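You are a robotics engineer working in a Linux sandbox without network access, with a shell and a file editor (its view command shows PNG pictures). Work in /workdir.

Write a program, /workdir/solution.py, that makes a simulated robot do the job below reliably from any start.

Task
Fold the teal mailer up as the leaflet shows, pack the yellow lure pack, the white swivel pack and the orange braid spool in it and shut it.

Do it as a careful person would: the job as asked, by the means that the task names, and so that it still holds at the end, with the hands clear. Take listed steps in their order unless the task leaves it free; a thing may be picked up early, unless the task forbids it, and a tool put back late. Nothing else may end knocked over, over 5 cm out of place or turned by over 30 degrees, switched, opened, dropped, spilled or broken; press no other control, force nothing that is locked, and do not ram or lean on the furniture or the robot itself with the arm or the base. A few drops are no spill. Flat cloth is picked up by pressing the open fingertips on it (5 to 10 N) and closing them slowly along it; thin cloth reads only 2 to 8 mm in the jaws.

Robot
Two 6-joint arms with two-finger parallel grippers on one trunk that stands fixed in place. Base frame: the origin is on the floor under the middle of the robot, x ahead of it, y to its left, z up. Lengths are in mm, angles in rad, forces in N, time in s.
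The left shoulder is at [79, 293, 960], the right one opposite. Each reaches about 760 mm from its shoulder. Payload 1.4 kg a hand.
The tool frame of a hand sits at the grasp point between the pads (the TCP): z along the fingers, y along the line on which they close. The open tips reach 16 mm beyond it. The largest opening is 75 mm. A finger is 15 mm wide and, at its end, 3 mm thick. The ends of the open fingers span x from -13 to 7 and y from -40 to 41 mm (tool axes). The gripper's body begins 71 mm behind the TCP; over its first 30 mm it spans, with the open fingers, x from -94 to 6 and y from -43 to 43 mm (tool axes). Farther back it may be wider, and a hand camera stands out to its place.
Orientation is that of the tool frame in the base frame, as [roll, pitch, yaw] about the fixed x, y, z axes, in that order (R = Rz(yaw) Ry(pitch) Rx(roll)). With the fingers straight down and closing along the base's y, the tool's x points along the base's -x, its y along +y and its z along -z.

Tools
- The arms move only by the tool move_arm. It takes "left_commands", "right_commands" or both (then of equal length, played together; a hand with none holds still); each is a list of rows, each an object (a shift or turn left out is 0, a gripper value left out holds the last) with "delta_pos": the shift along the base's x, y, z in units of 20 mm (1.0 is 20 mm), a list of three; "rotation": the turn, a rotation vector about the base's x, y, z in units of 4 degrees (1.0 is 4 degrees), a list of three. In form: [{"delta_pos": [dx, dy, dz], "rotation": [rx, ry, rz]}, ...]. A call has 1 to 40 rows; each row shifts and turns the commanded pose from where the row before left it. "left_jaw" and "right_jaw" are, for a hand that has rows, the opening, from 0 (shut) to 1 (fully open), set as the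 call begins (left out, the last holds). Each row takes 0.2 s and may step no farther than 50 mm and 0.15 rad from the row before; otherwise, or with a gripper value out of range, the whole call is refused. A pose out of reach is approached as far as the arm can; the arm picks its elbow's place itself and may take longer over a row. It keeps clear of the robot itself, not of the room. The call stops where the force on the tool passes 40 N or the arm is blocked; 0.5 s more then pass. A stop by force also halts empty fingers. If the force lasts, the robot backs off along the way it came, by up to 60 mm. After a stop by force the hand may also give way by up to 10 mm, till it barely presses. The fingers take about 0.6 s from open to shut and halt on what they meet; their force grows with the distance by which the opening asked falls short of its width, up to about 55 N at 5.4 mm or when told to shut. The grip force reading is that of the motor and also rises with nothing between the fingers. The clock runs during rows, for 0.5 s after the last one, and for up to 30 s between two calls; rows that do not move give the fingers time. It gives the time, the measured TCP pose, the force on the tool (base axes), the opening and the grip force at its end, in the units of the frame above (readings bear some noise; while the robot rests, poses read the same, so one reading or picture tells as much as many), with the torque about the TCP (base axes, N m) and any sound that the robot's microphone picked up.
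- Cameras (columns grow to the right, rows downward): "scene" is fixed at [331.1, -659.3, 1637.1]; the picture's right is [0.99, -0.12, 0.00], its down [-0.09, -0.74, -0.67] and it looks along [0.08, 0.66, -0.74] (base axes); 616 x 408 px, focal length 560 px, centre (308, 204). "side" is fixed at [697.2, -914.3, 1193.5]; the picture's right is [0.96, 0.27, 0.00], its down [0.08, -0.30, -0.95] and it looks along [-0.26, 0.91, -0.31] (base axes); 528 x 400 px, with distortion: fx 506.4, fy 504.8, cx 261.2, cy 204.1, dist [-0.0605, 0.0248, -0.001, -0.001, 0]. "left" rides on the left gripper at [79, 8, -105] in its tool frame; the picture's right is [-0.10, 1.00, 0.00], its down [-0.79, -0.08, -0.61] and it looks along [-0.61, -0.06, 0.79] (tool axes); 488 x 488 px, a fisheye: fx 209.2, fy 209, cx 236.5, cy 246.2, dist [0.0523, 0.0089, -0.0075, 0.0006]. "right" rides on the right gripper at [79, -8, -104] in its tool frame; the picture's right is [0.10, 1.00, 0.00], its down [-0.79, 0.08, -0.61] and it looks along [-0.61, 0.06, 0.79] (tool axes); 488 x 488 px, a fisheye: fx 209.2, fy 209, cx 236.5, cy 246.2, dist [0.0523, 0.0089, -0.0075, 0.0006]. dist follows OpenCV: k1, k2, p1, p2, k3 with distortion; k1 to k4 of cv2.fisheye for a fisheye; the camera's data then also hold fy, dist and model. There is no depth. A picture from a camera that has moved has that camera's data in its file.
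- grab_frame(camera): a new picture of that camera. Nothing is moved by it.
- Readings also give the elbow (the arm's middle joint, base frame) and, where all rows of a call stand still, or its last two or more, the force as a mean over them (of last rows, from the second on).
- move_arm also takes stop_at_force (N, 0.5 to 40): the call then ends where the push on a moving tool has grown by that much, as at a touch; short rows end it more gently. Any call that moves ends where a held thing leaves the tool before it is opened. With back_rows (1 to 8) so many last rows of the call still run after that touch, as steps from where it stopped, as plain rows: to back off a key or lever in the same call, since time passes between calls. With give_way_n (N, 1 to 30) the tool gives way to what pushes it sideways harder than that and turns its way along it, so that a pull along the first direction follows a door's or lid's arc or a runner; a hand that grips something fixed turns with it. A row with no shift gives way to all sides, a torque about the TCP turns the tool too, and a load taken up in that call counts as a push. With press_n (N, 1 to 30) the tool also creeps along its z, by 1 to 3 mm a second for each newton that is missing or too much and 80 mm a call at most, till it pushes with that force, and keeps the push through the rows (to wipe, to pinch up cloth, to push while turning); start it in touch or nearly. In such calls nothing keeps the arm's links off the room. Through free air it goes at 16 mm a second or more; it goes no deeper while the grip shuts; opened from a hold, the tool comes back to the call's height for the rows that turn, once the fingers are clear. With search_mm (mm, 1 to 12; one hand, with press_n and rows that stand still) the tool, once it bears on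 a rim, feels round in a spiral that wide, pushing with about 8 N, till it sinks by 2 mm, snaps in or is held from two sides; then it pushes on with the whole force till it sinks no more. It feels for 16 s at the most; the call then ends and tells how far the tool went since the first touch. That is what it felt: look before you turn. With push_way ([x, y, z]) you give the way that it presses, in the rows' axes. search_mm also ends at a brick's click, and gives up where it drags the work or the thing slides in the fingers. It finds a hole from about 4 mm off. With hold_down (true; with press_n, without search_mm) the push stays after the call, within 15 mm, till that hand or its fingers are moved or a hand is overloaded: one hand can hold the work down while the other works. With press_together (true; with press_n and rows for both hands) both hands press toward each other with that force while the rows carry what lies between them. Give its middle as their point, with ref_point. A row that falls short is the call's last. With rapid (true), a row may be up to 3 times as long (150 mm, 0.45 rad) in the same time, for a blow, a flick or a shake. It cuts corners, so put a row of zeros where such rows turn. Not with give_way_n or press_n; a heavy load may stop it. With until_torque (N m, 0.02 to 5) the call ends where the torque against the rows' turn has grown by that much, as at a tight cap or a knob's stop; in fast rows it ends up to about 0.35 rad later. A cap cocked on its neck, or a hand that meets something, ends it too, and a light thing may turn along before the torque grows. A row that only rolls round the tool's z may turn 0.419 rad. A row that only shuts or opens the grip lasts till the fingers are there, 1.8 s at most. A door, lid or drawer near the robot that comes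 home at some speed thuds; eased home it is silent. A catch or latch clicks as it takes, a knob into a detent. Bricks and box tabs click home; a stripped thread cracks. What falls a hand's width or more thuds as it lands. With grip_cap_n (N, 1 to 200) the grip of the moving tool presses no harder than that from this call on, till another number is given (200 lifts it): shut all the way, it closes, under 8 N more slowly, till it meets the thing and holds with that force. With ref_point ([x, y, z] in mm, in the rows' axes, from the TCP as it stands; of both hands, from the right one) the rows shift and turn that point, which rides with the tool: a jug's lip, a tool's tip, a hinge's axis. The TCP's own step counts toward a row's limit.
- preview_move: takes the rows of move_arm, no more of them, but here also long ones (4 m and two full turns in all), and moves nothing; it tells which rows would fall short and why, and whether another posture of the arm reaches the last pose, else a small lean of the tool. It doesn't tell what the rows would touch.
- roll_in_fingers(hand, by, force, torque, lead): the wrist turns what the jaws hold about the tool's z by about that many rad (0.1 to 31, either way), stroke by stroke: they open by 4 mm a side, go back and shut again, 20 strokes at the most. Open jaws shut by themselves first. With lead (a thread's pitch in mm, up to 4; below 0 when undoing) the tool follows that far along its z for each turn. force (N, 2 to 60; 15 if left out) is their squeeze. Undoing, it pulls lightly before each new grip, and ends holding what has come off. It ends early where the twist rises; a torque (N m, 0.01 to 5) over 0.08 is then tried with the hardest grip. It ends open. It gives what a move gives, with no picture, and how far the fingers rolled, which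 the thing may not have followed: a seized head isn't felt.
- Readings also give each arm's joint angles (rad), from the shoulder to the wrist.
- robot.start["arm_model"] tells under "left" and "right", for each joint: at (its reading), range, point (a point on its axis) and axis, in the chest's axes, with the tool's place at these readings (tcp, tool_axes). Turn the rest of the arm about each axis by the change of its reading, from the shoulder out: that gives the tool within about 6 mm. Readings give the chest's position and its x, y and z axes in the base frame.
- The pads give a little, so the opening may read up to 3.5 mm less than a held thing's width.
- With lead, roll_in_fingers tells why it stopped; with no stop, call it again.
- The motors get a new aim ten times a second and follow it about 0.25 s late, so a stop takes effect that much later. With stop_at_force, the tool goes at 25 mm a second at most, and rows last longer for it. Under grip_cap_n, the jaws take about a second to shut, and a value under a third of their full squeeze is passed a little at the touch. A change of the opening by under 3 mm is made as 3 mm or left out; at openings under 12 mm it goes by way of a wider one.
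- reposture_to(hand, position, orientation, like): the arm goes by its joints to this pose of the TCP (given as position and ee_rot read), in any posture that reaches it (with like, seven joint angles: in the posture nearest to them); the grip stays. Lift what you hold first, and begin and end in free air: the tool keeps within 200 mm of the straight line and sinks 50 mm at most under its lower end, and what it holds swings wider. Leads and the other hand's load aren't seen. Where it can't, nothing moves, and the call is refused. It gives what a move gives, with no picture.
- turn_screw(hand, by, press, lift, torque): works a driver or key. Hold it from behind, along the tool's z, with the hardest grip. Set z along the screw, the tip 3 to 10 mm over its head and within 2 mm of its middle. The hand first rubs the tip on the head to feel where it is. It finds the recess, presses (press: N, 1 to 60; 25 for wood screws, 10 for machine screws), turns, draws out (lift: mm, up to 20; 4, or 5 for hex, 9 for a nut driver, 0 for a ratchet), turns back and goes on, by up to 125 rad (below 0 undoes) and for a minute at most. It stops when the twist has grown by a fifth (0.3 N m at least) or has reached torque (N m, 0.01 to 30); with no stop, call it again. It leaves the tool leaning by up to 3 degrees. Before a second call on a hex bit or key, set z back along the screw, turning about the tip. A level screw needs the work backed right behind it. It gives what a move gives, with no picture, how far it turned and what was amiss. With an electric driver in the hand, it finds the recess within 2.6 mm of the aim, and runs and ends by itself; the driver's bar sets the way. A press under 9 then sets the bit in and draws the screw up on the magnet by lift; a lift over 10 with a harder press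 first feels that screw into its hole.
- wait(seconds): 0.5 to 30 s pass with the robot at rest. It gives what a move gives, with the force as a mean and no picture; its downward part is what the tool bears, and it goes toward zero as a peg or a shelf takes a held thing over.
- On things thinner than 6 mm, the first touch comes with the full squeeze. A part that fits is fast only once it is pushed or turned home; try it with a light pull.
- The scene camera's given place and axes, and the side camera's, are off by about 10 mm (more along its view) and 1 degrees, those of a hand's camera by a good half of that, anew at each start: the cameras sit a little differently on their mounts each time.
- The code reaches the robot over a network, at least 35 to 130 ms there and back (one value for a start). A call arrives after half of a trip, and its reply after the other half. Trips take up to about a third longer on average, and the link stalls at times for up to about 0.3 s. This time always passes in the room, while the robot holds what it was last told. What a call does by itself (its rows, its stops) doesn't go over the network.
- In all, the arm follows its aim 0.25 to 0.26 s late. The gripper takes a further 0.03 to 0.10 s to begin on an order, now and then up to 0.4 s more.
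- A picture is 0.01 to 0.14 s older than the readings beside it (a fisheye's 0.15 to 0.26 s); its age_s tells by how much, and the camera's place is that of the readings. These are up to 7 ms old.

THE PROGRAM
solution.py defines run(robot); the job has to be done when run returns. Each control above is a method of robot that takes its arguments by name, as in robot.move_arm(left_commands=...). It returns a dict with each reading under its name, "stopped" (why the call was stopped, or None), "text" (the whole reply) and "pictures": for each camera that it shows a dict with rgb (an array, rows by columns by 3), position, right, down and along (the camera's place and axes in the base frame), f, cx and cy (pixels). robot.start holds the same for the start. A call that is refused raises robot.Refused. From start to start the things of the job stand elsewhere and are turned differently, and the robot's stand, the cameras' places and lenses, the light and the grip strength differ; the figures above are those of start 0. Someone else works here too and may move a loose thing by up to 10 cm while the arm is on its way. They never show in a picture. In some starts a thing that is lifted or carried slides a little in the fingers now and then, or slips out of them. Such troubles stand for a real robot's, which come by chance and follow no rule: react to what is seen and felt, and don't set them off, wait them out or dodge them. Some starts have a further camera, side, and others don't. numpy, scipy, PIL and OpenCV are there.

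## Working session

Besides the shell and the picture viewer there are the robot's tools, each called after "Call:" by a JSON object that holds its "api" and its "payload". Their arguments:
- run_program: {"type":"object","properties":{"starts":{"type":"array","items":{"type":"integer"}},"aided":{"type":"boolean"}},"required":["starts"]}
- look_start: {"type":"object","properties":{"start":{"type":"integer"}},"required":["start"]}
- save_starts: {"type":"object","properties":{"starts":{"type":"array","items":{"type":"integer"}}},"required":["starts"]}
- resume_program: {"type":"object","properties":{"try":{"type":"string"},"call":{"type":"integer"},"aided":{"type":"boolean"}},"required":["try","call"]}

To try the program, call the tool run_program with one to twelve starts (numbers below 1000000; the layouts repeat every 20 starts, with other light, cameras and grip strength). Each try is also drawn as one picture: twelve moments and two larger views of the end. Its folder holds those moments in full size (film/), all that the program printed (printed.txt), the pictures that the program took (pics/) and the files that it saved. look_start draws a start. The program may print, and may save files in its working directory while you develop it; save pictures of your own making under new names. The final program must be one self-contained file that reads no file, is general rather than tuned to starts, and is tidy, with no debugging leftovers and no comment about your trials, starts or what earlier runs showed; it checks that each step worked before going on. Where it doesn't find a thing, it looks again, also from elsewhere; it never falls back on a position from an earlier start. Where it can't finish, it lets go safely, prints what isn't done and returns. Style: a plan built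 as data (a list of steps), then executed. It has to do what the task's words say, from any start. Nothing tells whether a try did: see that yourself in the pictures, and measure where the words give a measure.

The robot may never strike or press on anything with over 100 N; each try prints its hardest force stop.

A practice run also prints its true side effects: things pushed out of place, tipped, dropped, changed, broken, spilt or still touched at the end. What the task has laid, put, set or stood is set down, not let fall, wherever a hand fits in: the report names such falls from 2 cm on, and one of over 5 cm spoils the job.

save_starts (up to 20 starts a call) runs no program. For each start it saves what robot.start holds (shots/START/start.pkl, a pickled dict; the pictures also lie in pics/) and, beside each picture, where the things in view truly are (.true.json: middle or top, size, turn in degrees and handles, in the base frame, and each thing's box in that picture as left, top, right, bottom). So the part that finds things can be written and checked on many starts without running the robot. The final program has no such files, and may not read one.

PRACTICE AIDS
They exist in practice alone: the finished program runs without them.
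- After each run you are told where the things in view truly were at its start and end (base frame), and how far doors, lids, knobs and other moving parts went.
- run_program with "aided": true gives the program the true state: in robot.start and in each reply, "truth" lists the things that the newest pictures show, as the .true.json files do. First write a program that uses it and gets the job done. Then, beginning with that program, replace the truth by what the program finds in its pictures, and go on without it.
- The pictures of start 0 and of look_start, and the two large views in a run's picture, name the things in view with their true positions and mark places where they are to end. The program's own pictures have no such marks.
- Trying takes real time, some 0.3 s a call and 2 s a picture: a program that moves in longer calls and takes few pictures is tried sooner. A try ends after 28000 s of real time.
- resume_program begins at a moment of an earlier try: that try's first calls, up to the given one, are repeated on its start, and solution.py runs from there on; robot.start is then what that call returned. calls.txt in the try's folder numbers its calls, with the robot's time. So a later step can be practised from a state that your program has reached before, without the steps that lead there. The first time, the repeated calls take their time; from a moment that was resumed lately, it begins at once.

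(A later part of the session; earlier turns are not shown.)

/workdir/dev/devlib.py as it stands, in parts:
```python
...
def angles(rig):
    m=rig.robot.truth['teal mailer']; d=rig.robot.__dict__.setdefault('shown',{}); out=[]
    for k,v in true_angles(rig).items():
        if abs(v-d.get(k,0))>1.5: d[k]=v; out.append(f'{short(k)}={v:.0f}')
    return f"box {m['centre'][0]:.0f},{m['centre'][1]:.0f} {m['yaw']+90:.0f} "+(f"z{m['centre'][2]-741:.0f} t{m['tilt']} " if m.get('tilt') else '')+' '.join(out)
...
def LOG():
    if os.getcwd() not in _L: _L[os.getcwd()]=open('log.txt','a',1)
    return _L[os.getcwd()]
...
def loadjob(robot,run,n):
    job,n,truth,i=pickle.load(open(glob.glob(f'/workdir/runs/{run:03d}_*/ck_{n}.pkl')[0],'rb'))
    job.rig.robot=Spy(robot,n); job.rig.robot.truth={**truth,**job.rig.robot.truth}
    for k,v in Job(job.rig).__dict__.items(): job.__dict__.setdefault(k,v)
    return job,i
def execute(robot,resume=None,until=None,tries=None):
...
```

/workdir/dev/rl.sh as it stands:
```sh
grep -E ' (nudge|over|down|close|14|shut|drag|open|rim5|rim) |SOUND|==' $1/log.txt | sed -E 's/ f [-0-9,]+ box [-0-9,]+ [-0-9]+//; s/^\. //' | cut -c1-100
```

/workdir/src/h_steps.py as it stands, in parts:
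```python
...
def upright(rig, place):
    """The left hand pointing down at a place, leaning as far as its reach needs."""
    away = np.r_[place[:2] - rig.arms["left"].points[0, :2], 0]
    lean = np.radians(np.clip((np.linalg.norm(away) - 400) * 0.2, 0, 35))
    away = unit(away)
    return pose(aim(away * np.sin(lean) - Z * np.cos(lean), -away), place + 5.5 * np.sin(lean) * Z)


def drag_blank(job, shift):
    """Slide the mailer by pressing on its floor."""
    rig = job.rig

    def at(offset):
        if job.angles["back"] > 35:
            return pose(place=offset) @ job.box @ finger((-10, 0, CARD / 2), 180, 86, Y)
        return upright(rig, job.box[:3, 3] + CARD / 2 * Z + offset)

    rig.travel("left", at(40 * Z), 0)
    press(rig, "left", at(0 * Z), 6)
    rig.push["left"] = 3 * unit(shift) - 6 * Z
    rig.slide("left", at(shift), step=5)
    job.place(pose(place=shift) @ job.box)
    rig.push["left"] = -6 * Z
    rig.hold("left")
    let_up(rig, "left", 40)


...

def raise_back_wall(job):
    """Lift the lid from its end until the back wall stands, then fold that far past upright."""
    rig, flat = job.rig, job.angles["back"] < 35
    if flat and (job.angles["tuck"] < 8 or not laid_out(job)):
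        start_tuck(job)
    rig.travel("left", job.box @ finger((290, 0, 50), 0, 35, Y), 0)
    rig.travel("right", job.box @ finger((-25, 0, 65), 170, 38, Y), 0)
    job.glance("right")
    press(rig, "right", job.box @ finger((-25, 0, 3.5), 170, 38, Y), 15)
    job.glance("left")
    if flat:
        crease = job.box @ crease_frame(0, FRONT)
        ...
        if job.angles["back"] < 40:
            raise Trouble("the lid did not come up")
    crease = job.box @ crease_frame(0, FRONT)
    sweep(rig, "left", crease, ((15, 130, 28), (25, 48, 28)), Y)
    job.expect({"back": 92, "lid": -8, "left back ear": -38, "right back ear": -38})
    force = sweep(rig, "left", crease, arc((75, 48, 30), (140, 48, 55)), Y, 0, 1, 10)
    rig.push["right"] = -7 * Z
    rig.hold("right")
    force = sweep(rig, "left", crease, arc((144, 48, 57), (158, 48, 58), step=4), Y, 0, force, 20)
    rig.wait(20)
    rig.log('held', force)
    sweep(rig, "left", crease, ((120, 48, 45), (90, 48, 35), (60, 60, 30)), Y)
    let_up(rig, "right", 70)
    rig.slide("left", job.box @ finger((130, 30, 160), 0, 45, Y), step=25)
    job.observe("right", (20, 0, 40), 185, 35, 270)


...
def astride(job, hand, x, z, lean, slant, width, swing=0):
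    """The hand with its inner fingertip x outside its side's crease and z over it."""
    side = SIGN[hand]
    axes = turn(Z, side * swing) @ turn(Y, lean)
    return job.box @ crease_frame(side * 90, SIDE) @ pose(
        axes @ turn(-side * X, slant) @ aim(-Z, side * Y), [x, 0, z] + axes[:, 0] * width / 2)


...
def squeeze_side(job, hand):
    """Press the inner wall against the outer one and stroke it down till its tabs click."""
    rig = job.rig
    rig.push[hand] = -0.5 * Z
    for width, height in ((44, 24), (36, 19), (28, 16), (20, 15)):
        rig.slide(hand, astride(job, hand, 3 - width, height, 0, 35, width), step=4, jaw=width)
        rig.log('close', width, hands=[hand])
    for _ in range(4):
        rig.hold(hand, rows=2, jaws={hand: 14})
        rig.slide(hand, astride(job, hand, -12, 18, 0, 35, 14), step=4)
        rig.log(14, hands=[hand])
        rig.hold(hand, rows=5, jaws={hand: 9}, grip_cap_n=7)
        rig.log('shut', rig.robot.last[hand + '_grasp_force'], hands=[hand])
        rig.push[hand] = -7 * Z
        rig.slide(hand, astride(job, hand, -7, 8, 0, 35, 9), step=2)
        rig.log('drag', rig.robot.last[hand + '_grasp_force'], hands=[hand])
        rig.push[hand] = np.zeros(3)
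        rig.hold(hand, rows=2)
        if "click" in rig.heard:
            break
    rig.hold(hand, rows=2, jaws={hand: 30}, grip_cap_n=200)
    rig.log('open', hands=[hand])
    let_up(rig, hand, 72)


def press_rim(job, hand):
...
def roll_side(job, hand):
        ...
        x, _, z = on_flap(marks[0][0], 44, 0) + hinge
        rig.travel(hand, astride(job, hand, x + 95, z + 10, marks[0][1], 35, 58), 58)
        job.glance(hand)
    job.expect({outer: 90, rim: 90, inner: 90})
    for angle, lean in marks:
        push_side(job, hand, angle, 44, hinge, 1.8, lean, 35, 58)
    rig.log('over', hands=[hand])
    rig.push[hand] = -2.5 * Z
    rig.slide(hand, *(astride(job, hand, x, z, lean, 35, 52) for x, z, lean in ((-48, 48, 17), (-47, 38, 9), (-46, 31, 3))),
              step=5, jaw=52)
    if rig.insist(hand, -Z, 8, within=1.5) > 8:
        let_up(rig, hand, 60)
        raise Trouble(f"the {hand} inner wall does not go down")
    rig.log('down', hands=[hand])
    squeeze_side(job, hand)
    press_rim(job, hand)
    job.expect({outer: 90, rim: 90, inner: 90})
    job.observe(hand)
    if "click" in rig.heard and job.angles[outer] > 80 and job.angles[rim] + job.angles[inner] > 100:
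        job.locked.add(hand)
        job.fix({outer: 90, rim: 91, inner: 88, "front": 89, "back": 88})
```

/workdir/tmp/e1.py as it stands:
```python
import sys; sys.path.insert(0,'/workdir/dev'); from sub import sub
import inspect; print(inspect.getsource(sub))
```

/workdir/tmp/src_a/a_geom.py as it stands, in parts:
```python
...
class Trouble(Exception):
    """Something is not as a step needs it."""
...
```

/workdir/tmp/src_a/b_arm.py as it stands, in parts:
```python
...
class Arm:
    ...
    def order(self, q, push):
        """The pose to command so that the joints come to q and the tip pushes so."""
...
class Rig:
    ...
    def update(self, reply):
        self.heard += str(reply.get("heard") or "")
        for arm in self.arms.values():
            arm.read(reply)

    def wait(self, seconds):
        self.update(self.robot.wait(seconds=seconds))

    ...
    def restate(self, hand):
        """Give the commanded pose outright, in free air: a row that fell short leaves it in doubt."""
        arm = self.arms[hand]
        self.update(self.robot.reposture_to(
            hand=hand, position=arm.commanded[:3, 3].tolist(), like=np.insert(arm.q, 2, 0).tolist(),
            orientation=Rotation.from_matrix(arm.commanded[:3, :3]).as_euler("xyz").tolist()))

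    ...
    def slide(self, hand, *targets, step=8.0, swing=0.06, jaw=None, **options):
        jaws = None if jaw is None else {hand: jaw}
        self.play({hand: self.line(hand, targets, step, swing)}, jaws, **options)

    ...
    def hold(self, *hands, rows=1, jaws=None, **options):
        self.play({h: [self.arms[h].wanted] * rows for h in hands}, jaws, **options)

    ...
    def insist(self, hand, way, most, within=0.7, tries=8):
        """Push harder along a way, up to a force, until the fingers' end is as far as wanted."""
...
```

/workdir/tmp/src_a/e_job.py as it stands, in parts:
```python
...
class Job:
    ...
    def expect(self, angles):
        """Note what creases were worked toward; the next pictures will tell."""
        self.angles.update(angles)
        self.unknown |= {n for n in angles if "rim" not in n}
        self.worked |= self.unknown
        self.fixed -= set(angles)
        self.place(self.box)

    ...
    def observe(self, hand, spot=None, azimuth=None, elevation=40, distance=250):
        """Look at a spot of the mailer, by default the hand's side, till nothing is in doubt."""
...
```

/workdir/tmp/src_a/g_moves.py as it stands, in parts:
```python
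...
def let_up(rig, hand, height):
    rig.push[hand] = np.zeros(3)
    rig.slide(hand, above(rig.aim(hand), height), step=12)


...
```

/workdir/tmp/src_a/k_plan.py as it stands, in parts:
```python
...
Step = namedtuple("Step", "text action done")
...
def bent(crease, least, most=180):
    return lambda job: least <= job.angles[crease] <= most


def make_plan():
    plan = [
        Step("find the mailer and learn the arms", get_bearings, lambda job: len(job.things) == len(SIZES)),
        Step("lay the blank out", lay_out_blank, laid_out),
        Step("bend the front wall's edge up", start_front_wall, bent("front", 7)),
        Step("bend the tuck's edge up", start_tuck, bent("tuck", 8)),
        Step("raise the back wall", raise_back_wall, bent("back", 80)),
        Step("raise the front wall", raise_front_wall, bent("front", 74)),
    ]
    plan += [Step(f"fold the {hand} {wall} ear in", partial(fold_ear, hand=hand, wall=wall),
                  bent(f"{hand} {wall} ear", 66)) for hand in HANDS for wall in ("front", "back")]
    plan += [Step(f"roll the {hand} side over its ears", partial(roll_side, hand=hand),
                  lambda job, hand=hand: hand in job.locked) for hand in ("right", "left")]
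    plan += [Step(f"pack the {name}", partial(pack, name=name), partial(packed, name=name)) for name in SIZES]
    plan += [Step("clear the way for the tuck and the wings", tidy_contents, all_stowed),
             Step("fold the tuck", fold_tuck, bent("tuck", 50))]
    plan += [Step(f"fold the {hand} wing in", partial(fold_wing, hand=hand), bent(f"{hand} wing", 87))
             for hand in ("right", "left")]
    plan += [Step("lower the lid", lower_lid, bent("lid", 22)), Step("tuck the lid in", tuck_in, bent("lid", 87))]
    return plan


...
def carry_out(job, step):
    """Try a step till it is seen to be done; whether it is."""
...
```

```bash
cd /workdir; python - <<'E'
import sys; sys.path.insert(0,'/workdir/dev'); from sub import sub
sub('h_steps.py','''    rig.push[hand] = -0.5 * Z
    for width, height in ((44, 24), (36, 19), (28, 16), (20, 15)):
        rig.slide(hand, astride(job, hand, 3 - width, height, 0, 35, width), step=4, jaw=width)
        rig.log('close', width, hands=[hand])
''','''    for width, height, force in ((45, 24, 2.5), (38, 18, 2.5), (30, 18, 1.5), (20, 18, 0.5)):
        rig.push[hand] = -force * Z
        rig.slide(hand, astride(job, hand, 3 - width, height, 0, 35, width), step=4, jaw=width)
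        rig.log('close', width, hands=[hand])
''')
E
```

```text
(no output)
```

Call:
{"api": "resume_program", "payload": {"try": "090_start213", "call": 475, "aided": true}}

```text
start 213: the program ran to its end; ended at 987 s after 144 calls; force stops 0; side effects: order front is still touched; picture: runs/094_start213/film.png
truly, at the start (base frame, mm): teal mailer middle [367.0, 193.0, 741.0], turned -112.0 degrees; yellow lure pack middle [489.0, -179.0, 762.0], turned -85.0 degrees; teal mailer inside top [371.0, 192.0, 743.0], turned -112.0 degrees; white swivel pack middle [351.0, -202.0, 761.0], turned -85.0 degrees; orange braid spool middle [420.0, -166.0, 761.0], turned -85.0 degrees; order board middle [422.0, -186.0, 746.0], turned -85.0 degrees; teal mailer front wall middle [291.0, 225.0, 741.0], turned to 0.0 degrees (shut 90.0, open 0.0); teal mailer back wall middle [444.0, 162.0, 741.0], turned to -0.0 degrees (shut 90.0, open 0.0); teal mailer right outer wall middle [320.0, 80.0, 741.0], turned to -0.0 degrees (shut 90.0, open 0.0); teal mailer right front ear middle [248.0, 120.0, 741.0], turned to -0.0 degrees (shut 90.0, open 0.0); teal mailer left outer wall middle [414.0, 307.0, 741.0], turned to -0.0 degrees (shut 90.0, open 0.0); teal mailer left front ear middle [335.0, 330.0, 741.0], turned to -0.0 degrees (shut 90.0, open 0.0); teal mailer right back ear middle [399.0, 57.0, 741.0], turned to 0.0 degrees (shut 90.0, open 0.0); teal mailer right wall top middle [308.0, 50.0, 741.0], turned to 0.0 degrees (shut 90.0, open 0.0); teal mailer left back ear middle [486.0, 267.0, 741.0], turned to 0.0 degrees (shut 90.0, open 0.0); teal mailer left wall top middle [426.0, 337.0, 741.0], turned to 0.0 degrees (shut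 90.0, open 0.0)
truly, at the end (base frame, mm): teal mailer middle [429.0, 119.0, 742.0], turned -92.0 degrees; yellow lure pack middle [489.0, -179.0, 762.0], turned -85.0 degrees; teal mailer inside top [433.0, 119.0, 743.0], turned -92.0 degrees; white swivel pack middle [351.0, -202.0, 761.0], turned -85.0 degrees; orange braid spool middle [420.0, -166.0, 761.0], turned -85.0 degrees; teal mailer right front ear middle [396.0, 30.0, 769.0], turned to 89.5 degrees (shut 90.0, open 0.0); teal mailer right wall top middle [426.0, 29.0, 800.0], turned to 84.0 degrees (shut 90.0, open 0.0); teal mailer right inner wall middle [426.0, 33.0, 772.0], turned to 95.3 degrees (shut 90.0, open 0.0); teal mailer right outer wall middle [426.0, 26.0, 771.0], turned to 89.5 degrees (shut 90.0, open 0.0); teal mailer front wall middle [375.0, 121.0, 770.0], turned to 90.1 degrees (shut 90.0, open 0.0); teal mailer left lid wing middle [486.0, 221.0, 853.0], turned to 0.1 degrees (shut 90.0, open 0.0); teal mailer back wall middle [483.0, 118.0, 771.0], turned to 89.4 degrees (shut 90.0, open 0.0); teal mailer right lid wing middle [481.0, 15.0, 853.0], turned to 0.1 degrees (shut 90.0, open 0.0); teal mailer tuck flap middle [479.0, 118.0, 929.0], turned to 13.1 degrees (shut 90.0, open 0.0); teal mailer lid middle [484.0, 118.0, 852.0], turned to -0.1 degrees (shut 90.0, open 0.0); teal mailer left wall top middle [431.0, 210.0, 800.0], turned to 86.7 degrees (shut 90.0, open 0.0)
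truly, parts that move: teal mailer front wall turns from 90 (shut) to 0 (open) degrees: 0 at the start, 0 to 90.1 on the way, 90.1 at the end; teal mailer back wall turns from 90 (shut) to 0 (open) degrees: -0 at the start, -0 to 92.6 on the way, 89.4 at the end; teal mailer right outer wall turns from 90 (shut) to 0 (open) degrees: -0 at the start, -0.7 to 90.4 on the way, 89.5 at the end; teal mailer right front ear turns from 90 (shut) to 0 (open) degrees: -0 at the start, -0 to 90 on the way, 89.5 at the end; teal mailer left outer wall turns from 90 (shut) to 0 (open) degrees: -0 at the start, -0 to 90.4 on the way, 89.5 at the end; teal mailer left front ear turns from 90 (shut) to 0 (open) degrees: -0 at the start, -0 to 90 on the way, 89.5 at the end; teal mailer right back ear turns from 90 (shut) to 0 (open) degrees: 0 at the start, 0 to 90.1 on the way, 89.5 at the end; teal mailer right wall top turns from 90 (shut) to 0 (open) degrees: 0 at the start, 0 to 92.3 on the way, 84 at the end
10:541  b88 rfe90 rbe90 ro90 rr84 ri95 | 11:619  lfe90 lbe90 lo90 lr87 li93 | 175 s
```

```bash
cd /workdir; sh dev/rl.sh runs/094*
```

```text
== roll the right side over its ears
481 nudge r 49,-77,24 m -1,-4,-12 w0 b=93
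506 over r -8,-64,50 m 3,-1,1 w58 rr=74 ri=16
507 down r -8,-59,28 m 3,4,-3 w52 b=83 rr=87 ri=41
508 close 45 r -11,-65,18 m 0,-2,-7 w45 rr=89 ri=54
509 close 38 r -13,-68,14 m 0,-3,-5 w38 rr=90 ri=62
510 close 30 r -13,-71,13 m 0,-1,-6 w30 rr=92 ri=66
511 close 20 r -13,-75,13 m 1,-1,-6 w21 rr=80 ri=88
515 14 r -14,-80,15 m 0,-2,-4 w14 rr=70 ri=107
518 shut 3.2 r -15,-81,14 m -1,-3,-5 w9 ri=110
SOUND 519 click, click
519 drag 3.8 r -16,-80,6 m -3,0,-4 w10 b=88 rr=81 ri=100
521 open r -16,-81,5 m -2,-1,-5 w30 
535 rim5 r -13,-80,64 m -3,1,-1 w0 
536 rim r -14,-82,61 m -3,-1,-4 w0 rr=84 ri=97
== roll the left side over its ears
584 over l -15,79,43 m -3,-1,-5 w58 lr=88 li=10
585 down l -16,77,27 m -4,-3,-4 w52 lr=99 li=26
586 close 45 l -16,80,21 m -4,-1,-4 w45 li=38
587 close 38 l -16,84,15 m -4,1,-4 w38 li=48
588 close 30 l -17,88,14 m -4,1,-5 w28 li=58
591 close 20 l -18,93,16 m -4,-1,-3 w20 lo=89 lr=78 li=89
593 14 l -17,96,16 m -3,1,-3 w12 lr=70 li=106
596 shut 2.1 l -17,97,16 m -3,3,-3 w10 lr=80 li=100
SOUND 597 click, click
597 drag 56.2 l -18,98,11 m -4,2,2 w9 
599 open l -16,97,8 m -2,1,-1 w30 li=98
613 rim5 l -14,98,63 m -2,-1,-1 w0 
614 rim l -18,99,59 m -5,0,-5 w0 lr=87 li=93
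```

```bash
cd /workdir; python - <<'E'
import sys; sys.path.insert(0,'/workdir/dev'); from sub import sub
sub('h_steps.py','''    for width, height, force in ((45, 24, 2.5), (38, 18, 2.5), (30, 18, 1.5), (20, 18, 0.5)):
        rig.push[hand] = -force * Z
        rig.slide(hand, astride(job, hand, 3 - width, height, 0, 35, width), step=4, jaw=width)
        rig.log('close', width, hands=[hand])
''','''    for width, height, force in ((45, 24, 2.5), (38, 18, 2.5), (30, 18, 1.5), (20, 18, 0.5)):
        rig.push[hand] = -force * Z
        rig.slide(hand, astride(job, hand, 3 - width, height, 0, 35, width), step=4, jaw=width)
        rig.log('close', width, hands=[hand])
        if rig.arms[hand].width > width + 10:
            raise Trouble(f"the {hand} inner wall jams between the fingers")
''')
sub('h_steps.py','''    rig = job.rig
    for width, height, force in''','''    rig = job.rig
    if rig.insist(hand, -Z, 8, within=1.5) > 8:
        raise Trouble(f"the {hand} inner wall does not go down")
    rig.log('down', hands=[hand])
    for width, height, force in''')
sub('h_steps.py','''            break
    rig.hold(hand, rows=2, jaws={hand: 30}, grip_cap_n=200)
    rig.log('open', hands=[hand])
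    let_up(rig, hand, 72)
''','''            break


def release_side(job, hand):
    """Open wide before rising, so that a side that springs open does not come along."""
    rig = job.rig
    rig.push[hand] = np.zeros(3)
    rig.hold(hand, rows=3, jaws={hand: 60}, grip_cap_n=200)
    rig.log('open', hands=[hand])
    let_up(rig, hand, 72)
''')
sub('h_steps.py','''    rig.slide(hand, *(astride(job, hand, x, z, lean, 35, 52) for x, z, lean in ((-48, 48, 17), (-47, 38, 9), (-46, 31, 3))),
              step=5, jaw=52)
    if rig.insist(hand, -Z, 8, within=1.5) > 8:
        let_up(rig, hand, 60)
        raise Trouble(f"the {hand} inner wall does not go down")
    rig.log('down', hands=[hand])
    squeeze_side(job, hand)
''','''    on_inner_wall = (-48, 48, 17), (-47, 38, 9), (-46, 31, 3)
    rig.slide(hand, *(astride(job, hand, *mark, 35, 52) for mark in on_inner_wall), step=5, jaw=52)
    try:
        squeeze_side(job, hand)
    finally:
        release_side(job, hand)
''')
sub('h_steps.py','''def raise_back_wall(job):
    """Lift the lid from its end until the back wall stands, then fold that far past upright."""
    rig, flat = job.rig, job.angles["back"] < 35
''','''def back_ears_bent(job):
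    """How far the back wall's fold has bent its ears backward: a measure of how deep it went."""
    return -np.mean([job.angles[f"{side} back ear"] for side in HANDS])


def back_wall_stays(job):
    return job.angles["back"] >= 80 and (back_ears_bent(job) > 36 or job.setbacks > 2)


def raise_back_wall(job):
    """Lift the lid from its end until the back wall stands, then fold that far past upright."""
    rig, flat = job.rig, job.angles["back"] < 35
    deepest = 163 if back_ears_bent(job) > 15 else 158
''')
sub('h_steps.py','(158, 48, 58), step=4)','(deepest, 48, 58), step=4)')
sub('k_plan.py','raise_back_wall, bent("back", 80))','raise_back_wall, back_wall_stays)')
E
cat > solution.py <<'E'
import sys; sys.path.insert(0,'/workdir/dev')
from devlib import *
def run(robot):
    job,i=loadjob(robot,90,475); rig=job.rig; rig.robot.n=500
    rig.update(rig.robot.wait(seconds=0.5))
    for h,a in rig.arms.items():
        a.wanted=a.q-a.bend; a.commanded=a.order(a.wanted,rig.push[h])
    rig.restate('right')
    job.observe('right')
    for step in make_plan()[10:12]:
        print('==',step.text,file=LOG()); print(carry_out(job,step),angles(rig))
E
```

```text
(no output)
```

Call:
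{"api": "resume_program", "payload": {"try": "089_start213", "call": 500, "aided": true}}

```text
start 213: the program ran to its end; ended at 1056 s after 163 calls; force stops 0; side effects: order front is still touched; picture: runs/095_start213/film.png
truly, at the start (base frame, mm): teal mailer middle [367.0, 193.0, 741.0], turned -112.0 degrees; yellow lure pack middle [489.0, -179.0, 762.0], turned -85.0 degrees; teal mailer inside top [371.0, 192.0, 743.0], turned -112.0 degrees; white swivel pack middle [351.0, -202.0, 761.0], turned -85.0 degrees; orange braid spool middle [420.0, -166.0, 761.0], turned -85.0 degrees; order board middle [422.0, -186.0, 746.0], turned -85.0 degrees; teal mailer front wall middle [291.0, 225.0, 741.0], turned to 0.0 degrees (shut 90.0, open 0.0); teal mailer back wall middle [444.0, 162.0, 741.0], turned to -0.0 degrees (shut 90.0, open 0.0); teal mailer right outer wall middle [320.0, 80.0, 741.0], turned to -0.0 degrees (shut 90.0, open 0.0); teal mailer right front ear middle [248.0, 120.0, 741.0], turned to -0.0 degrees (shut 90.0, open 0.0); teal mailer left outer wall middle [414.0, 307.0, 741.0], turned to -0.0 degrees (shut 90.0, open 0.0); teal mailer left front ear middle [335.0, 330.0, 741.0], turned to -0.0 degrees (shut 90.0, open 0.0); teal mailer right back ear middle [399.0, 57.0, 741.0], turned to 0.0 degrees (shut 90.0, open 0.0); teal mailer right wall top middle [308.0, 50.0, 741.0], turned to 0.0 degrees (shut 90.0, open 0.0); teal mailer left back ear middle [486.0, 267.0, 741.0], turned to 0.0 degrees (shut 90.0, open 0.0); teal mailer left wall top middle [426.0, 337.0, 741.0], turned to 0.0 degrees (shut 90.0, open 0.0)
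truly, at the end (base frame, mm): teal mailer middle [431.0, 117.0, 742.0], turned -92.0 degrees; yellow lure pack middle [489.0, -179.0, 762.0], turned -85.0 degrees; teal mailer inside top [435.0, 117.0, 743.0], turned -92.0 degrees; white swivel pack middle [351.0, -202.0, 761.0], turned -85.0 degrees; orange braid spool middle [420.0, -166.0, 761.0], turned -85.0 degrees; teal mailer right front ear middle [398.0, 28.0, 769.0], turned to 89.5 degrees (shut 90.0, open 0.0); teal mailer right wall top middle [428.0, 27.0, 800.0], turned to 84.0 degrees (shut 90.0, open 0.0); teal mailer right inner wall middle [428.0, 31.0, 772.0], turned to 95.3 degrees (shut 90.0, open 0.0); teal mailer front wall middle [377.0, 119.0, 770.0], turned to 90.0 degrees (shut 90.0, open 0.0); teal mailer right outer wall middle [428.0, 24.0, 771.0], turned to 89.5 degrees (shut 90.0, open 0.0); teal mailer right back ear middle [458.0, 26.0, 769.0], turned to 89.5 degrees (shut 90.0, open 0.0); teal mailer back wall middle [485.0, 116.0, 771.0], turned to 89.4 degrees (shut 90.0, open 0.0); teal mailer left lid wing middle [490.0, 219.0, 853.0], turned to 0.1 degrees (shut 90.0, open 0.0); teal mailer right lid wing middle [483.0, 12.0, 853.0], turned to 0.1 degrees (shut 90.0, open 0.0); teal mailer tuck flap middle [480.0, 116.0, 929.0], turned to 16.3 degrees (shut 90.0, open 0.0); teal mailer lid middle [486.0, 116.0, 852.0], turned to -0.3 degrees (shut 90.0, open 0.0)
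truly, parts that move: teal mailer front wall turns from 90 (shut) to 0 (open) degrees: 0 at the start, 0 to 138.5 on the way, 90 at the end; teal mailer back wall turns from 90 (shut) to 0 (open) degrees: -0 at the start, -0.1 to 151.4 on the way, 89.4 at the end; teal mailer right outer wall turns from 90 (shut) to 0 (open) degrees: -0 at the start, -0 to 90.4 on the way, 89.5 at the end; teal mailer right front ear turns from 90 (shut) to 0 (open) degrees: -0 at the start, -7.5 to 134.9 on the way, 89.5 at the end; teal mailer left outer wall turns from 90 (shut) to 0 (open) degrees: -0 at the start, -0.2 to 90.4 on the way, 89.5 at the end; teal mailer left front ear turns from 90 (shut) to 0 (open) degrees: -0 at the start, -7.5 to 141.9 on the way, 89.5 at the end; teal mailer right back ear turns from 90 (shut) to 0 (open) degrees: 0 at the start, -46.6 to 126.4 on the way, 89.5 at the end; teal mailer right wall top turns from 90 (shut) to 0 (open) degrees: 0 at the start, -0.1 to 86.9 on the way, 84 at the end
True box 442,226 0 
True box 431,117 -2
```

```bash
cd /workdir; sh dev/rl.sh runs/095*
```

```text
== roll the right side over its ears
511 nudge r 48,-76,24 m -1,-4,-13 w0 b=93
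538 over r -11,-62,49 m 1,0,0 w58 b=82 rr=68 ri=25
539 down r -9,-60,28 m 3,2,-3 w52 rr=77 ri=53
540 close 45 r -11,-63,20 m 0,0,-6 w45 rr=81 ri=59
541 close 38 r -15,-68,9 m 0,-3,-9 w38 b=83 rr=86 ri=68
542 close 30 r -15,-72,7 m -1,-2,-11 w28 ro=89 ri=74
543 close 20 r -15,-76,9 m -1,-1,-10 w20 rr=77 ri=93
545 14 r -16,-81,12 m -2,-5,-6 w14 rr=73 ri=106
546 shut 2.2 r -16,-80,13 m -2,-3,-5 w10 rr=75
547 drag 7.8 r -21,-79,6 m -7,0,-4 w9 rr=78 ri=102
550 14 r -16,-78,16 m -4,0,-2 w14 
551 shut 56.0 r -15,-80,17 m -4,-1,-1 w9 
552 drag 56.2 r -16,-80,15 m -3,-1,6 w9 
555 14 r -13,-78,23 m -2,0,5 w14 
556 shut 12.1 r -13,-80,23 m -2,-2,5 w9 
557 drag 11.8 r -14,-79,22 m -1,0,13 w9 
560 14 r -12,-78,28 m 0,0,9 w14 
561 shut 0.5 r -13,-80,28 m -1,-2,9 w10 
562 drag 56.1 r -13,-80,27 m 0,-1,17 w9 
564 open r -14,-79,28 m 0,0,18 w60 
SOUND 578 click, click
578 rim5 r -14,-80,64 m -1,-1,-2 w0 rr=81 ri=99
579 rim r -15,-80,62 m -3,-1,-3 w0 ro=90 rr=84 ri=96
== roll the left side over its ears
630 over l -12,78,46 m 0,-2,-2 w58 lr=84
631 down l -11,76,30 m 1,-5,-1 w52 lr=100 li=24
632 close 45 l -10,80,25 m 2,-2,0 w45 li=35
633 close 38 l -11,85,19 m 1,1,-1 w36 li=48
634 close 30 l -11,88,18 m 2,0,0 w30 li=55
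635 close 20 l -10,91,19 m 2,-2,1 w20 lr=81 li=84
639 14 l -12,97,19 m 2,1,0 w13 lr=70 li=105
642 shut 5.1 l -13,98,18 m 1,3,0 w9 lr=78 li=102
SOUND 643 click, click
643 drag 6.1 l -11,98,11 m 2,1,1 w10 lr=81 li=100
645 open l -15,97,8 m -1,0,-2 w60 
657 rim5 l -15,97,63 m -2,0,-1 w0 
658 rim l -18,98,57 m -5,1,-7 w0 lr=94 li=86
```

```bash
cd /workdir; cat > solution.py <<'E'
import sys; sys.path.insert(0,'/workdir/dev')
from devlib import *
def run(robot): execute(robot,resume=(90,249),until='raise the front')
E
```

```text
(no output)
```

Call:
{"api": "resume_program", "payload": {"try": "090_start213", "call": 249, "aided": true}}

```text
start 213: the program ran to its end; ended at 574 s after 121 calls; force stops 0; side effects: none; picture: runs/096_start213/film.png
truly, at the start (base frame, mm): teal mailer middle [367.0, 193.0, 741.0], turned -112.0 degrees; yellow lure pack middle [489.0, -179.0, 762.0], turned -85.0 degrees; teal mailer inside top [371.0, 192.0, 743.0], turned -112.0 degrees; white swivel pack middle [351.0, -202.0, 761.0], turned -85.0 degrees; orange braid spool middle [420.0, -166.0, 761.0], turned -85.0 degrees; order board middle [422.0, -186.0, 746.0], turned -85.0 degrees; teal mailer front wall middle [291.0, 225.0, 741.0], turned to 0.0 degrees (shut 90.0, open 0.0); teal mailer back wall middle [444.0, 162.0, 741.0], turned to -0.0 degrees (shut 90.0, open 0.0); teal mailer right outer wall middle [320.0, 80.0, 741.0], turned to -0.0 degrees (shut 90.0, open 0.0); teal mailer right front ear middle [248.0, 120.0, 741.0], turned to -0.0 degrees (shut 90.0, open 0.0); teal mailer left outer wall middle [414.0, 307.0, 741.0], turned to -0.0 degrees (shut 90.0, open 0.0); teal mailer left front ear middle [335.0, 330.0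, 741.0], turned to -0.0 degrees (shut 90.0, open 0.0); teal mailer right back ear middle [399.0, 57.0, 741.0], turned to 0.0 degrees (shut 90.0, open 0.0); teal mailer right wall top middle [308.0, 50.0, 741.0], turned to 0.0 degrees (shut 90.0, open 0.0); teal mailer left back ear middle [486.0, 267.0, 741.0], turned to 0.0 degrees (shut 90.0, open 0.0); teal mailer left wall top middle [426.0, 337.0, 741.0], turned to 0.0 degrees (shut 90.0, open 0.0)
truly, at the end (base frame, mm): teal mailer middle [381.0, 155.0, 741.0], turned 12.0 degrees; yellow lure pack middle [489.0, -179.0, 762.0], turned -85.0 degrees; teal mailer inside top [380.0, 159.0, 743.0], turned 12.0 degrees; white swivel pack middle [351.0, -202.0, 761.0], turned -85.0 degrees; orange braid spool middle [420.0, -166.0, 761.0], turned -85.0 degrees; teal mailer left lid wing middle [268.0, 191.0, 852.0], turned to 0.2 degrees (shut 90.0, open 0.0); teal mailer tuck flap middle [368.0, 215.0, 929.0], turned to 15.4 degrees (shut 90.0, open 0.0); teal mailer lid middle [369.0, 212.0, 852.0], turned to -8.6 degrees (shut 90.0, open 0.0); teal mailer left front ear middle [282.0, 74.0, 769.0], turned to -0.9 degrees (shut 90.0, open 0.0); teal mailer front wall middle [393.0, 98.0, 770.0], turned to 82.2 degrees (shut 90.0, open 0.0); teal mailer left back ear middle [260.0, 198.0, 770.0], turned to -35.2 degrees (shut 90.0, open 0.0); teal mailer left outer wall middle [261.0, 129.0, 742.0], turned to 0.0 degrees (shut 90.0, open 0.0); teal mailer left wall top middle [230.0, 123.0, 742.0], turned to -0.0 degrees (shut 90.0, open 0.0); teal mailer back wall middle [370.0, 207.0, 771.0], turned to 91.6 degrees (shut 90.0, open 0.0); teal mailer left inner wall middle [198.0, 116.0, 742.0], turned to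 -0.0 degrees (shut 90.0, open 0.0); teal mailer right lid wing middle [470.0, 234.0, 852.0], turned to 0.2 degrees (shut 90.0, open 0.0)
truly, parts that move: teal mailer front wall turns from 90 (shut) to 0 (open) degrees: 0 at the start, 0 to 138.2 on the way, 82.2 at the end; teal mailer back wall turns from 90 (shut) to 0 (open) degrees: -0 at the start, -0 to 156.4 on the way, 91.6 at the end; teal mailer right outer wall turns from 90 (shut) to 0 (open) degrees: -0 at the start, -0 to 0.1 on the way, 0 at the end; teal mailer right front ear turns from 90 (shut) to 0 (open) degrees: -0 at the start, -7 to -0 on the way, -0.9 at the end; teal mailer left outer wall turns from 90 (shut) to 0 (open) degrees: -0 at the start, -0.1 to 0.2 on the way, 0 at the end; teal mailer left front ear turns from 90 (shut) to 0 (open) degrees: -0 at the start, -7 to -0 on the way, -0.9 at the end; teal mailer right back ear turns from 90 (shut) to 0 (open) degrees: 0 at the start, -63.8 to 0.2 on the way, -35.2 at the end; teal mailer right wall top turns from 90 (shut) to 0 (open) degrees: 0 at the start, 0 to 0 on the way, -0 at the end
4:319  b93 l-9 lbe-35 rbe-35 | 5:370  f82 | 112 s
```

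```bash
cd /workdir; cut -c1-150 runs/096*/log.txt
```

```text
== raise the back wall
. 253 see r raise_back_wall:133   e 9,8,-1 0,0,1  box 380,156 102 f=13 t=14
. 258 see l raise_back_wall:135   e 12,8,-1 0,0,1  box 380,156 102 
. 287 see l raise_back_wall:144   e 9,7,0 0,0,1 b~67/66 box 381,155 102 b=66 t=20
. 311 held 17.221984519700527 l 24,10,17 m 2,3,-5 w0 f 6,1,15 box 381,154 102 b=156 l=-22 t=15 lbe=-64 rbe=-64
. 319 see r raise_back_wall:159   e 9,9,1 0,0,1 b~92/93 l~-8/-9 lbe~-37/-35 rbe~-36/-35 box 381,154 102 b=93 l=-9 lbe=-35 rbe=-35
== raise the front wall
. 324 see l raise_front_wall:174   e 11,9,-2 0,0,1  box 381,154 102 
. 330 see r raise_front_wall:177   e 11,9,1 0,0,1  box 381,154 102 b=92
. 370 see l raise_front_wall:189   e 10,8,-1 0,0,1 f~80/82 box 381,155 102 f=82
```

```bash
cd /workdir; cat > solution.py <<'E'
import sys; sys.path.insert(0,'/workdir/dev')
from devlib import *
import inspect, h_steps, k_plan
exec(inspect.getsource(h_steps.raise_back_wall).replace('else 158','else 152'),h_steps.__dict__)
k_plan.raise_back_wall=h_steps.raise_back_wall
def run(robot): execute(robot,resume=(90,249),until='raise the front')
E
```

```text
(no output)
```

Call:
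{"api": "resume_program", "payload": {"try": "090_start213", "call": 249, "aided": true}}

```text
start 213: the program ran to its end; ended at 714 s after 192 calls; force stops 0; side effects: none; picture: runs/097_start213/film.png
truly, at the start (base frame, mm): teal mailer middle [367.0, 193.0, 741.0], turned -112.0 degrees; yellow lure pack middle [489.0, -179.0, 762.0], turned -85.0 degrees; teal mailer inside top [371.0, 192.0, 743.0], turned -112.0 degrees; white swivel pack middle [351.0, -202.0, 761.0], turned -85.0 degrees; orange braid spool middle [420.0, -166.0, 761.0], turned -85.0 degrees; order board middle [422.0, -186.0, 746.0], turned -85.0 degrees; teal mailer front wall middle [291.0, 225.0, 741.0], turned to 0.0 degrees (shut 90.0, open 0.0); teal mailer back wall middle [444.0, 162.0, 741.0], turned to -0.0 degrees (shut 90.0, open 0.0); teal mailer right outer wall middle [320.0, 80.0, 741.0], turned to -0.0 degrees (shut 90.0, open 0.0); teal mailer right front ear middle [248.0, 120.0, 741.0], turned to -0.0 degrees (shut 90.0, open 0.0); teal mailer left outer wall middle [414.0, 307.0, 741.0], turned to -0.0 degrees (shut 90.0, open 0.0); teal mailer left front ear middle [335.0, 330.0, 741.0], turned to -0.0 degrees (shut 90.0, open 0.0); teal mailer right back ear middle [399.0, 57.0, 741.0], turned to 0.0 degrees (shut 90.0, open 0.0); teal mailer right wall top middle [308.0, 50.0, 741.0], turned to 0.0 degrees (shut 90.0, open 0.0); teal mailer left back ear middle [486.0, 267.0, 741.0], turned to 0.0 degrees (shut 90.0, open 0.0); teal mailer left wall top middle [426.0, 337.0, 741.0], turned to 0.0 degrees (shut 90.0, open 0.0)
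truly, at the end (base frame, mm): teal mailer middle [381.0, 155.0, 741.0], turned 12.0 degrees; yellow lure pack middle [489.0, -179.0, 762.0], turned -85.0 degrees; teal mailer inside top [380.0, 158.0, 743.0], turned 12.0 degrees; white swivel pack middle [351.0, -202.0, 761.0], turned -85.0 degrees; orange braid spool middle [420.0, -166.0, 761.0], turned -85.0 degrees; teal mailer left lid wing middle [267.0, 192.0, 852.0], turned to 0.1 degrees (shut 90.0, open 0.0); teal mailer tuck flap middle [367.0, 219.0, 928.0], turned to 15.1 degrees (shut 90.0, open 0.0); teal mailer lid middle [368.0, 214.0, 851.0], turned to -11.3 degrees (shut 90.0, open 0.0); teal mailer left front ear middle [282.0, 74.0, 769.0], turned to -0.7 degrees (shut 90.0, open 0.0); teal mailer front wall middle [393.0, 98.0, 770.0], turned to 82.6 degrees (shut 90.0, open 0.0); teal mailer left back ear middle [261.0, 200.0, 770.0], turned to -42.2 degrees (shut 90.0, open 0.0); teal mailer left outer wall middle [261.0, 129.0, 742.0], turned to 0.0 degrees (shut 90.0, open 0.0); teal mailer left wall top middle [229.0, 122.0, 742.0], turned to -0.0 degrees (shut 90.0, open 0.0); teal mailer back wall middle [370.0, 206.0, 771.0], turned to 92.1 degrees (shut 90.0, open 0.0); teal mailer left inner wall middle [198.0, 116.0, 742.0], turned to -0.0 degrees (shut 90.0, open 0.0); teal mailer right lid wing middle [469.0, 235.0, 852.0], turned to 0.1 degrees (shut 90.0, open 0.0)
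truly, parts that move: teal mailer front wall turns from 90 (shut) to 0 (open) degrees: 0 at the start, 0 to 138.9 on the way, 82.6 at the end; teal mailer back wall turns from 90 (shut) to 0 (open) degrees: -0 at the start, -0 to 159.7 on the way, 92.1 at the end; teal mailer right outer wall turns from 90 (shut) to 0 (open) degrees: -0 at the start, -0 to -0 on the way, 0 at the end; teal mailer right front ear turns from 90 (shut) to 0 (open) degrees: -0 at the start, -8.4 to -0 on the way, -0.7 at the end; teal mailer left outer wall turns from 90 (shut) to 0 (open) degrees: -0 at the start, -0 to 0.2 on the way, 0 at the end; teal mailer left front ear turns from 90 (shut) to 0 (open) degrees: -0 at the start, -8.4 to -0 on the way, -0.7 at the end; teal mailer right back ear turns from 90 (shut) to 0 (open) degrees: 0 at the start, -74.2 to 0.2 on the way, -42.2 at the end; teal mailer right wall top turns from 90 (shut) to 0 (open) degrees: 0 at the start, 0 to 0 on the way, -0 at the end
Not yet done: raise the back wall.
Not yet done: raise the back wall.
4:391  b96 l-11 lbe-42 rbe-42 | 5:441  f83 | 185 s
```

```bash
cd /workdir; cut -c1-150 runs/097*/log.txt
```

```text
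== raise the back wall
. 253 see r    e 9,8,-1 0,0,1  box 380,156 102 f=13 t=14
. 258 see l    e 12,8,-1 0,0,1  box 380,156 102 
. 286 see l    e 9,7,0 0,0,1 b~67/66 box 381,155 102 b=66 t=20
. 305 held 10.33473737286292 l 28,9,25 m 3,2,-1 w0 f 7,1,11 box 381,154 102 b=145 l=-6 lbe=-25 rbe=-25
. 313 see r    e 10,9,2 0,0,1 b~85/86 l~-1/-0 lbe~-15/-12 rbe~-14/-12 box 381,154 102 b=86 l=-0 lbe=-12 rbe=-12
. 317 see r    e 11,10,0 0,-1,1  box 381,154 102 
. 322 see l    e 8,10,0 0,0,0  box 381,154 102 
. 341 held 9.255954814152435 l 25,10,25 m 4,1,-2 w0 f 7,1,12 box 381,154 102 b=147 l=-6 t=19 lbe=-28 rbe=-28
. 349 see r    e 9,9,1 0,0,1 b~88/87 l~-4/-1 lbe~-17/-14 rbe~-16/-14 box 381,154 102 b=87 l=-1 lbe=-14 rbe=-14
. 353 see r    e 11,10,0 0,0,1  box 381,154 102 
. 358 see l    e 8,9,0 0,0,0  box 381,154 102 
. 383 held 17.12017243910429 l 20,7,15 m 3,-1,-3 w0 f 6,0,17 box 381,154 102 b=160 l=-26 t=14 lbe=-74 rbe=-74
. 391 see r    e 10,10,1 0,0,1 b~93/96 l~-8/-11 lbe~-44/-42 rbe~-43/-42 box 381,154 102 b=96 l=-11 lbe=-42 rbe=-42
== raise the front wall
. 396 see l raise_front_wall:174   e 10,9,-1 0,0,1  box 381,154 102 
. 402 see r raise_front_wall:177   e 11,10,0 0,0,1  box 381,154 102 b=92
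. 441 see l raise_front_wall:189   e 11,9,-1 0,0,1 f~81/83 box 381,155 102 f=83
```

```bash
cd /workdir; python - <<'E'
import sys; sys.path.insert(0,'/workdir/dev'); from sub import sub
sub('h_steps.py','back_ears_bent(job) > 15','back_ears_bent(job) > 8')
E
cat > solution.py <<'E'
import sys; sys.path.insert(0,'/workdir/dev')
from devlib import *
def run(robot):
    job,i=loadjob(robot,90,475); rig=job.rig; rig.robot.n=589
    rig.update(rig.robot.wait(seconds=0.5)); job.holder=None
    for h,a in rig.arms.items():
        rig.push[h]=np.zeros(3); a.wanted=a.q.copy(); a.commanded=a.order(a.wanted,rig.push[h]); rig.restate(h)
    job.expect({'right outer':60,'right rim':50,'right inner':50}); job.fix({'right front ear':90,'right back ear':90})
    job.observe('left')
    for step in make_plan()[10:11]:
        print('==',step.text,file=LOG()); print(carry_out(job,step),angles(rig))
    print(carry_out(job,Step('away',withdraw,hands_clear)))
E
```

```text
(no output)
```

Call:
{"api": "resume_program", "payload": {"try": "089_start213", "call": 589, "aided": true}}

```text
start 213: the program ran to its end; ended at 1305 s after 230 calls; force stops 0; side effects: none; picture: runs/098_start213/film.png
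truly, at the start (base frame, mm): teal mailer middle [367.0, 193.0, 741.0], turned -112.0 degrees; yellow lure pack middle [489.0, -179.0, 762.0], turned -85.0 degrees; teal mailer inside top [371.0, 192.0, 743.0], turned -112.0 degrees; white swivel pack middle [351.0, -202.0, 761.0], turned -85.0 degrees; orange braid spool middle [420.0, -166.0, 761.0], turned -85.0 degrees; order board middle [422.0, -186.0, 746.0], turned -85.0 degrees; teal mailer front wall middle [291.0, 225.0, 741.0], turned to 0.0 degrees (shut 90.0, open 0.0); teal mailer back wall middle [444.0, 162.0, 741.0], turned to -0.0 degrees (shut 90.0, open 0.0); teal mailer right outer wall middle [320.0, 80.0, 741.0], turned to -0.0 degrees (shut 90.0, open 0.0); teal mailer right front ear middle [248.0, 120.0, 741.0], turned to -0.0 degrees (shut 90.0, open 0.0); teal mailer left outer wall middle [414.0, 307.0, 741.0], turned to -0.0 degrees (shut 90.0, open 0.0); teal mailer left front ear middle [335.0, 330.0, 741.0], turned to -0.0 degrees (shut 90.0, open 0.0); teal mailer right back ear middle [399.0, 57.0, 741.0], turned to 0.0 degrees (shut 90.0, open 0.0); teal mailer right wall top middle [308.0, 50.0, 741.0], turned to 0.0 degrees (shut 90.0, open 0.0); teal mailer left back ear middle [486.0, 267.0, 741.0], turned to 0.0 degrees (shut 90.0, open 0.0); teal mailer left wall top middle [426.0, 337.0, 741.0], turned to 0.0 degrees (shut 90.0, open 0.0)
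truly, at the end (base frame, mm): teal mailer middle [429.0, 232.0, 741.0], turned -88.0 degrees; yellow lure pack middle [489.0, -179.0, 762.0], turned -85.0 degrees; teal mailer inside top [433.0, 232.0, 743.0], turned -88.0 degrees; white swivel pack middle [351.0, -202.0, 761.0], turned -85.0 degrees; orange braid spool middle [420.0, -166.0, 761.0], turned -85.0 degrees; teal mailer left lid wing middle [479.0, 337.0, 853.0], turned to 0.1 degrees (shut 90.0, open 0.0); teal mailer left front ear middle [391.0, 323.0, 772.0], turned to 83.7 degrees (shut 90.0, open 0.0); teal mailer left inner wall middle [422.0, 418.0, 743.0], turned to -0.0 degrees (shut 90.0, open 0.0); teal mailer left wall top middle [423.0, 386.0, 742.0], turned to -0.0 degrees (shut 90.0, open 0.0); teal mailer left outer wall middle [424.0, 354.0, 742.0], turned to 0.9 degrees (shut 90.0, open 0.0); teal mailer left back ear middle [456.0, 329.0, 769.0], turned to 75.6 degrees (shut 90.0, open 0.0); teal mailer tuck flap middle [477.0, 234.0, 929.0], turned to 16.3 degrees (shut 90.0, open 0.0); teal mailer front wall middle [372.0, 229.0, 770.0], turned to 82.7 degrees (shut 90.0, open 0.0); teal mailer lid middle [484.0, 234.0, 852.0], turned to -0.6 degrees (shut 90.0, open 0.0); order board middle [422.0, -186.0, 746.0], turned -85.0 degrees; teal mailer back wall middle [483.0, 234.0, 771.0], turned to 90.2 degrees (shut 90.0, open 0.0)
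truly, parts that move: teal mailer front wall turns from 90 (shut) to 0 (open) degrees: 0 at the start, 0 to 90.1 on the way, 82.7 at the end; teal mailer back wall turns from 90 (shut) to 0 (open) degrees: -0 at the start, -0 to 92.2 on the way, 90.2 at the end; teal mailer right outer wall turns from 90 (shut) to 0 (open) degrees: -0 at the start, -0 to 91.1 on the way, 54.6 at the end; teal mailer right front ear turns from 90 (shut) to 0 (open) degrees: -0 at the start, -0 to 110.6 on the way, 80.5 at the end; teal mailer left outer wall turns from 90 (shut) to 0 (open) degrees: -0 at the start, -0 to 2.3 on the way, 0.9 at the end; teal mailer left front ear turns from 90 (shut) to 0 (open) degrees: -0 at the start, -0 to 84 on the way, 83.7 at the end; teal mailer right back ear turns from 90 (shut) to 0 (open) degrees: 0 at the start, 0 to 130.8 on the way, 86.6 at the end; teal mailer right wall top turns from 90 (shut) to 0 (open) degrees: 0 at the start, -10.2 to 68.2 on the way, 8.6 at the end
Trouble trying to roll the right side over its ears: the right inner wall jams between the fingers.
656 see r raise_side:347 LOST  e -10,8,1 0,0,1 ro~8/52 ri~20/68
Trouble trying to roll the right side over its ears: the mailer does not look as it should.
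Trouble trying to roll the right side over its ears: the right inner wall jams between the fingers.
STOP 753 roll_side:448 squeeze_side:371 stopped in row 1 (right hand): the arm was blocked; the commanded pose is now the measured
Trouble trying to roll the right side over its ears: the arm was stopped: stopped in row 1 (right hand): the arm was blocked; the commanded pose is now the measured one.
Trouble trying to roll the right side over its ears: the right inner wall jams between the fingers.
False box 429,232 3 rfe=85 rbe=87 ro=56 rr=9
True
```

```bash
cd /workdir; head -1 runs/098*/log.txt | cut -c1-250; sh dev/rl.sh runs/098* | grep -v -E ' (14|shut|drag) '
```

```text
. 595 see l   UNSURE e -12,6,0 0,0,1 rfe~90/80 rbe~90/76 ro~36/0 rr~60/-0 ri~60/-0 box 440,228 -1 f=83 b=89 t=16 lfe=84 lbe=76 rfe=80 rbe=76
== roll the right side over its ears
617 over r -14,-71,36 m -4,-8,-13 w58 b=87 rfe=87 rbe=86 ro=64 rr=42 ri=74
618 down r -14,-65,28 m 0,-1,-3 w53 b=92 rfe=88 rbe=122 ro=79 rr=6 ri=112
619 close 45 r -15,-64,31 m 1,1,6 w53 z3 t2 lo=2 rr=2 ri=116
620 close 38 r -16,-64,29 m 2,4,12 w53 z2 t1 
621 open r -13,-71,24 m 2,-4,7 w60 rbe=88 ro=71 rr=17 ri=69
691 over r -13,-71,37 m -3,-8,-13 w58 b=86 rfe=87 ro=65 rr=33 ri=81
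692 down r -13,-64,29 m -3,0,-2 w53 b=92 rfe=89 rbe=122 ro=82 rr=10 ri=107
693 close 45 r -12,-63,31 m -1,2,5 w52 z2 t1 ro=84 rr=-2 ri=119
694 close 38 r -14,-63,28 m -1,4,10 w52 
695 open r -13,-70,23 m 1,-3,5 w60 rbe=89 ro=73 rr=14 ri=70
750 over r -4,-44,73 m 5,18,24 w58 ro=78 rr=35 ri=88
755 open r -1,-28,60 m 0,4,1 w60 rr=27 ri=97
791 over r -12,-69,35 m -3,-8,-14 w57 b=83 rfe=87 ro=65 rr=28 ri=87
792 down r -13,-60,28 m -3,2,-2 w53 b=92 rfe=89 rbe=131 ro=85 rr=10 ri=106 rw=-4
793 close 45 r -14,-59,29 m -1,5,4 w51 z1 t1 rbe=129 ro=87 rr=-10 ri=124
794 close 38 r -14,-60,28 m 0,6,10 w51 
795 open r -12,-66,25 m 2,-1,7 w60 rbe=89 ro=77 rr=7 ri=72 rw=-1
```

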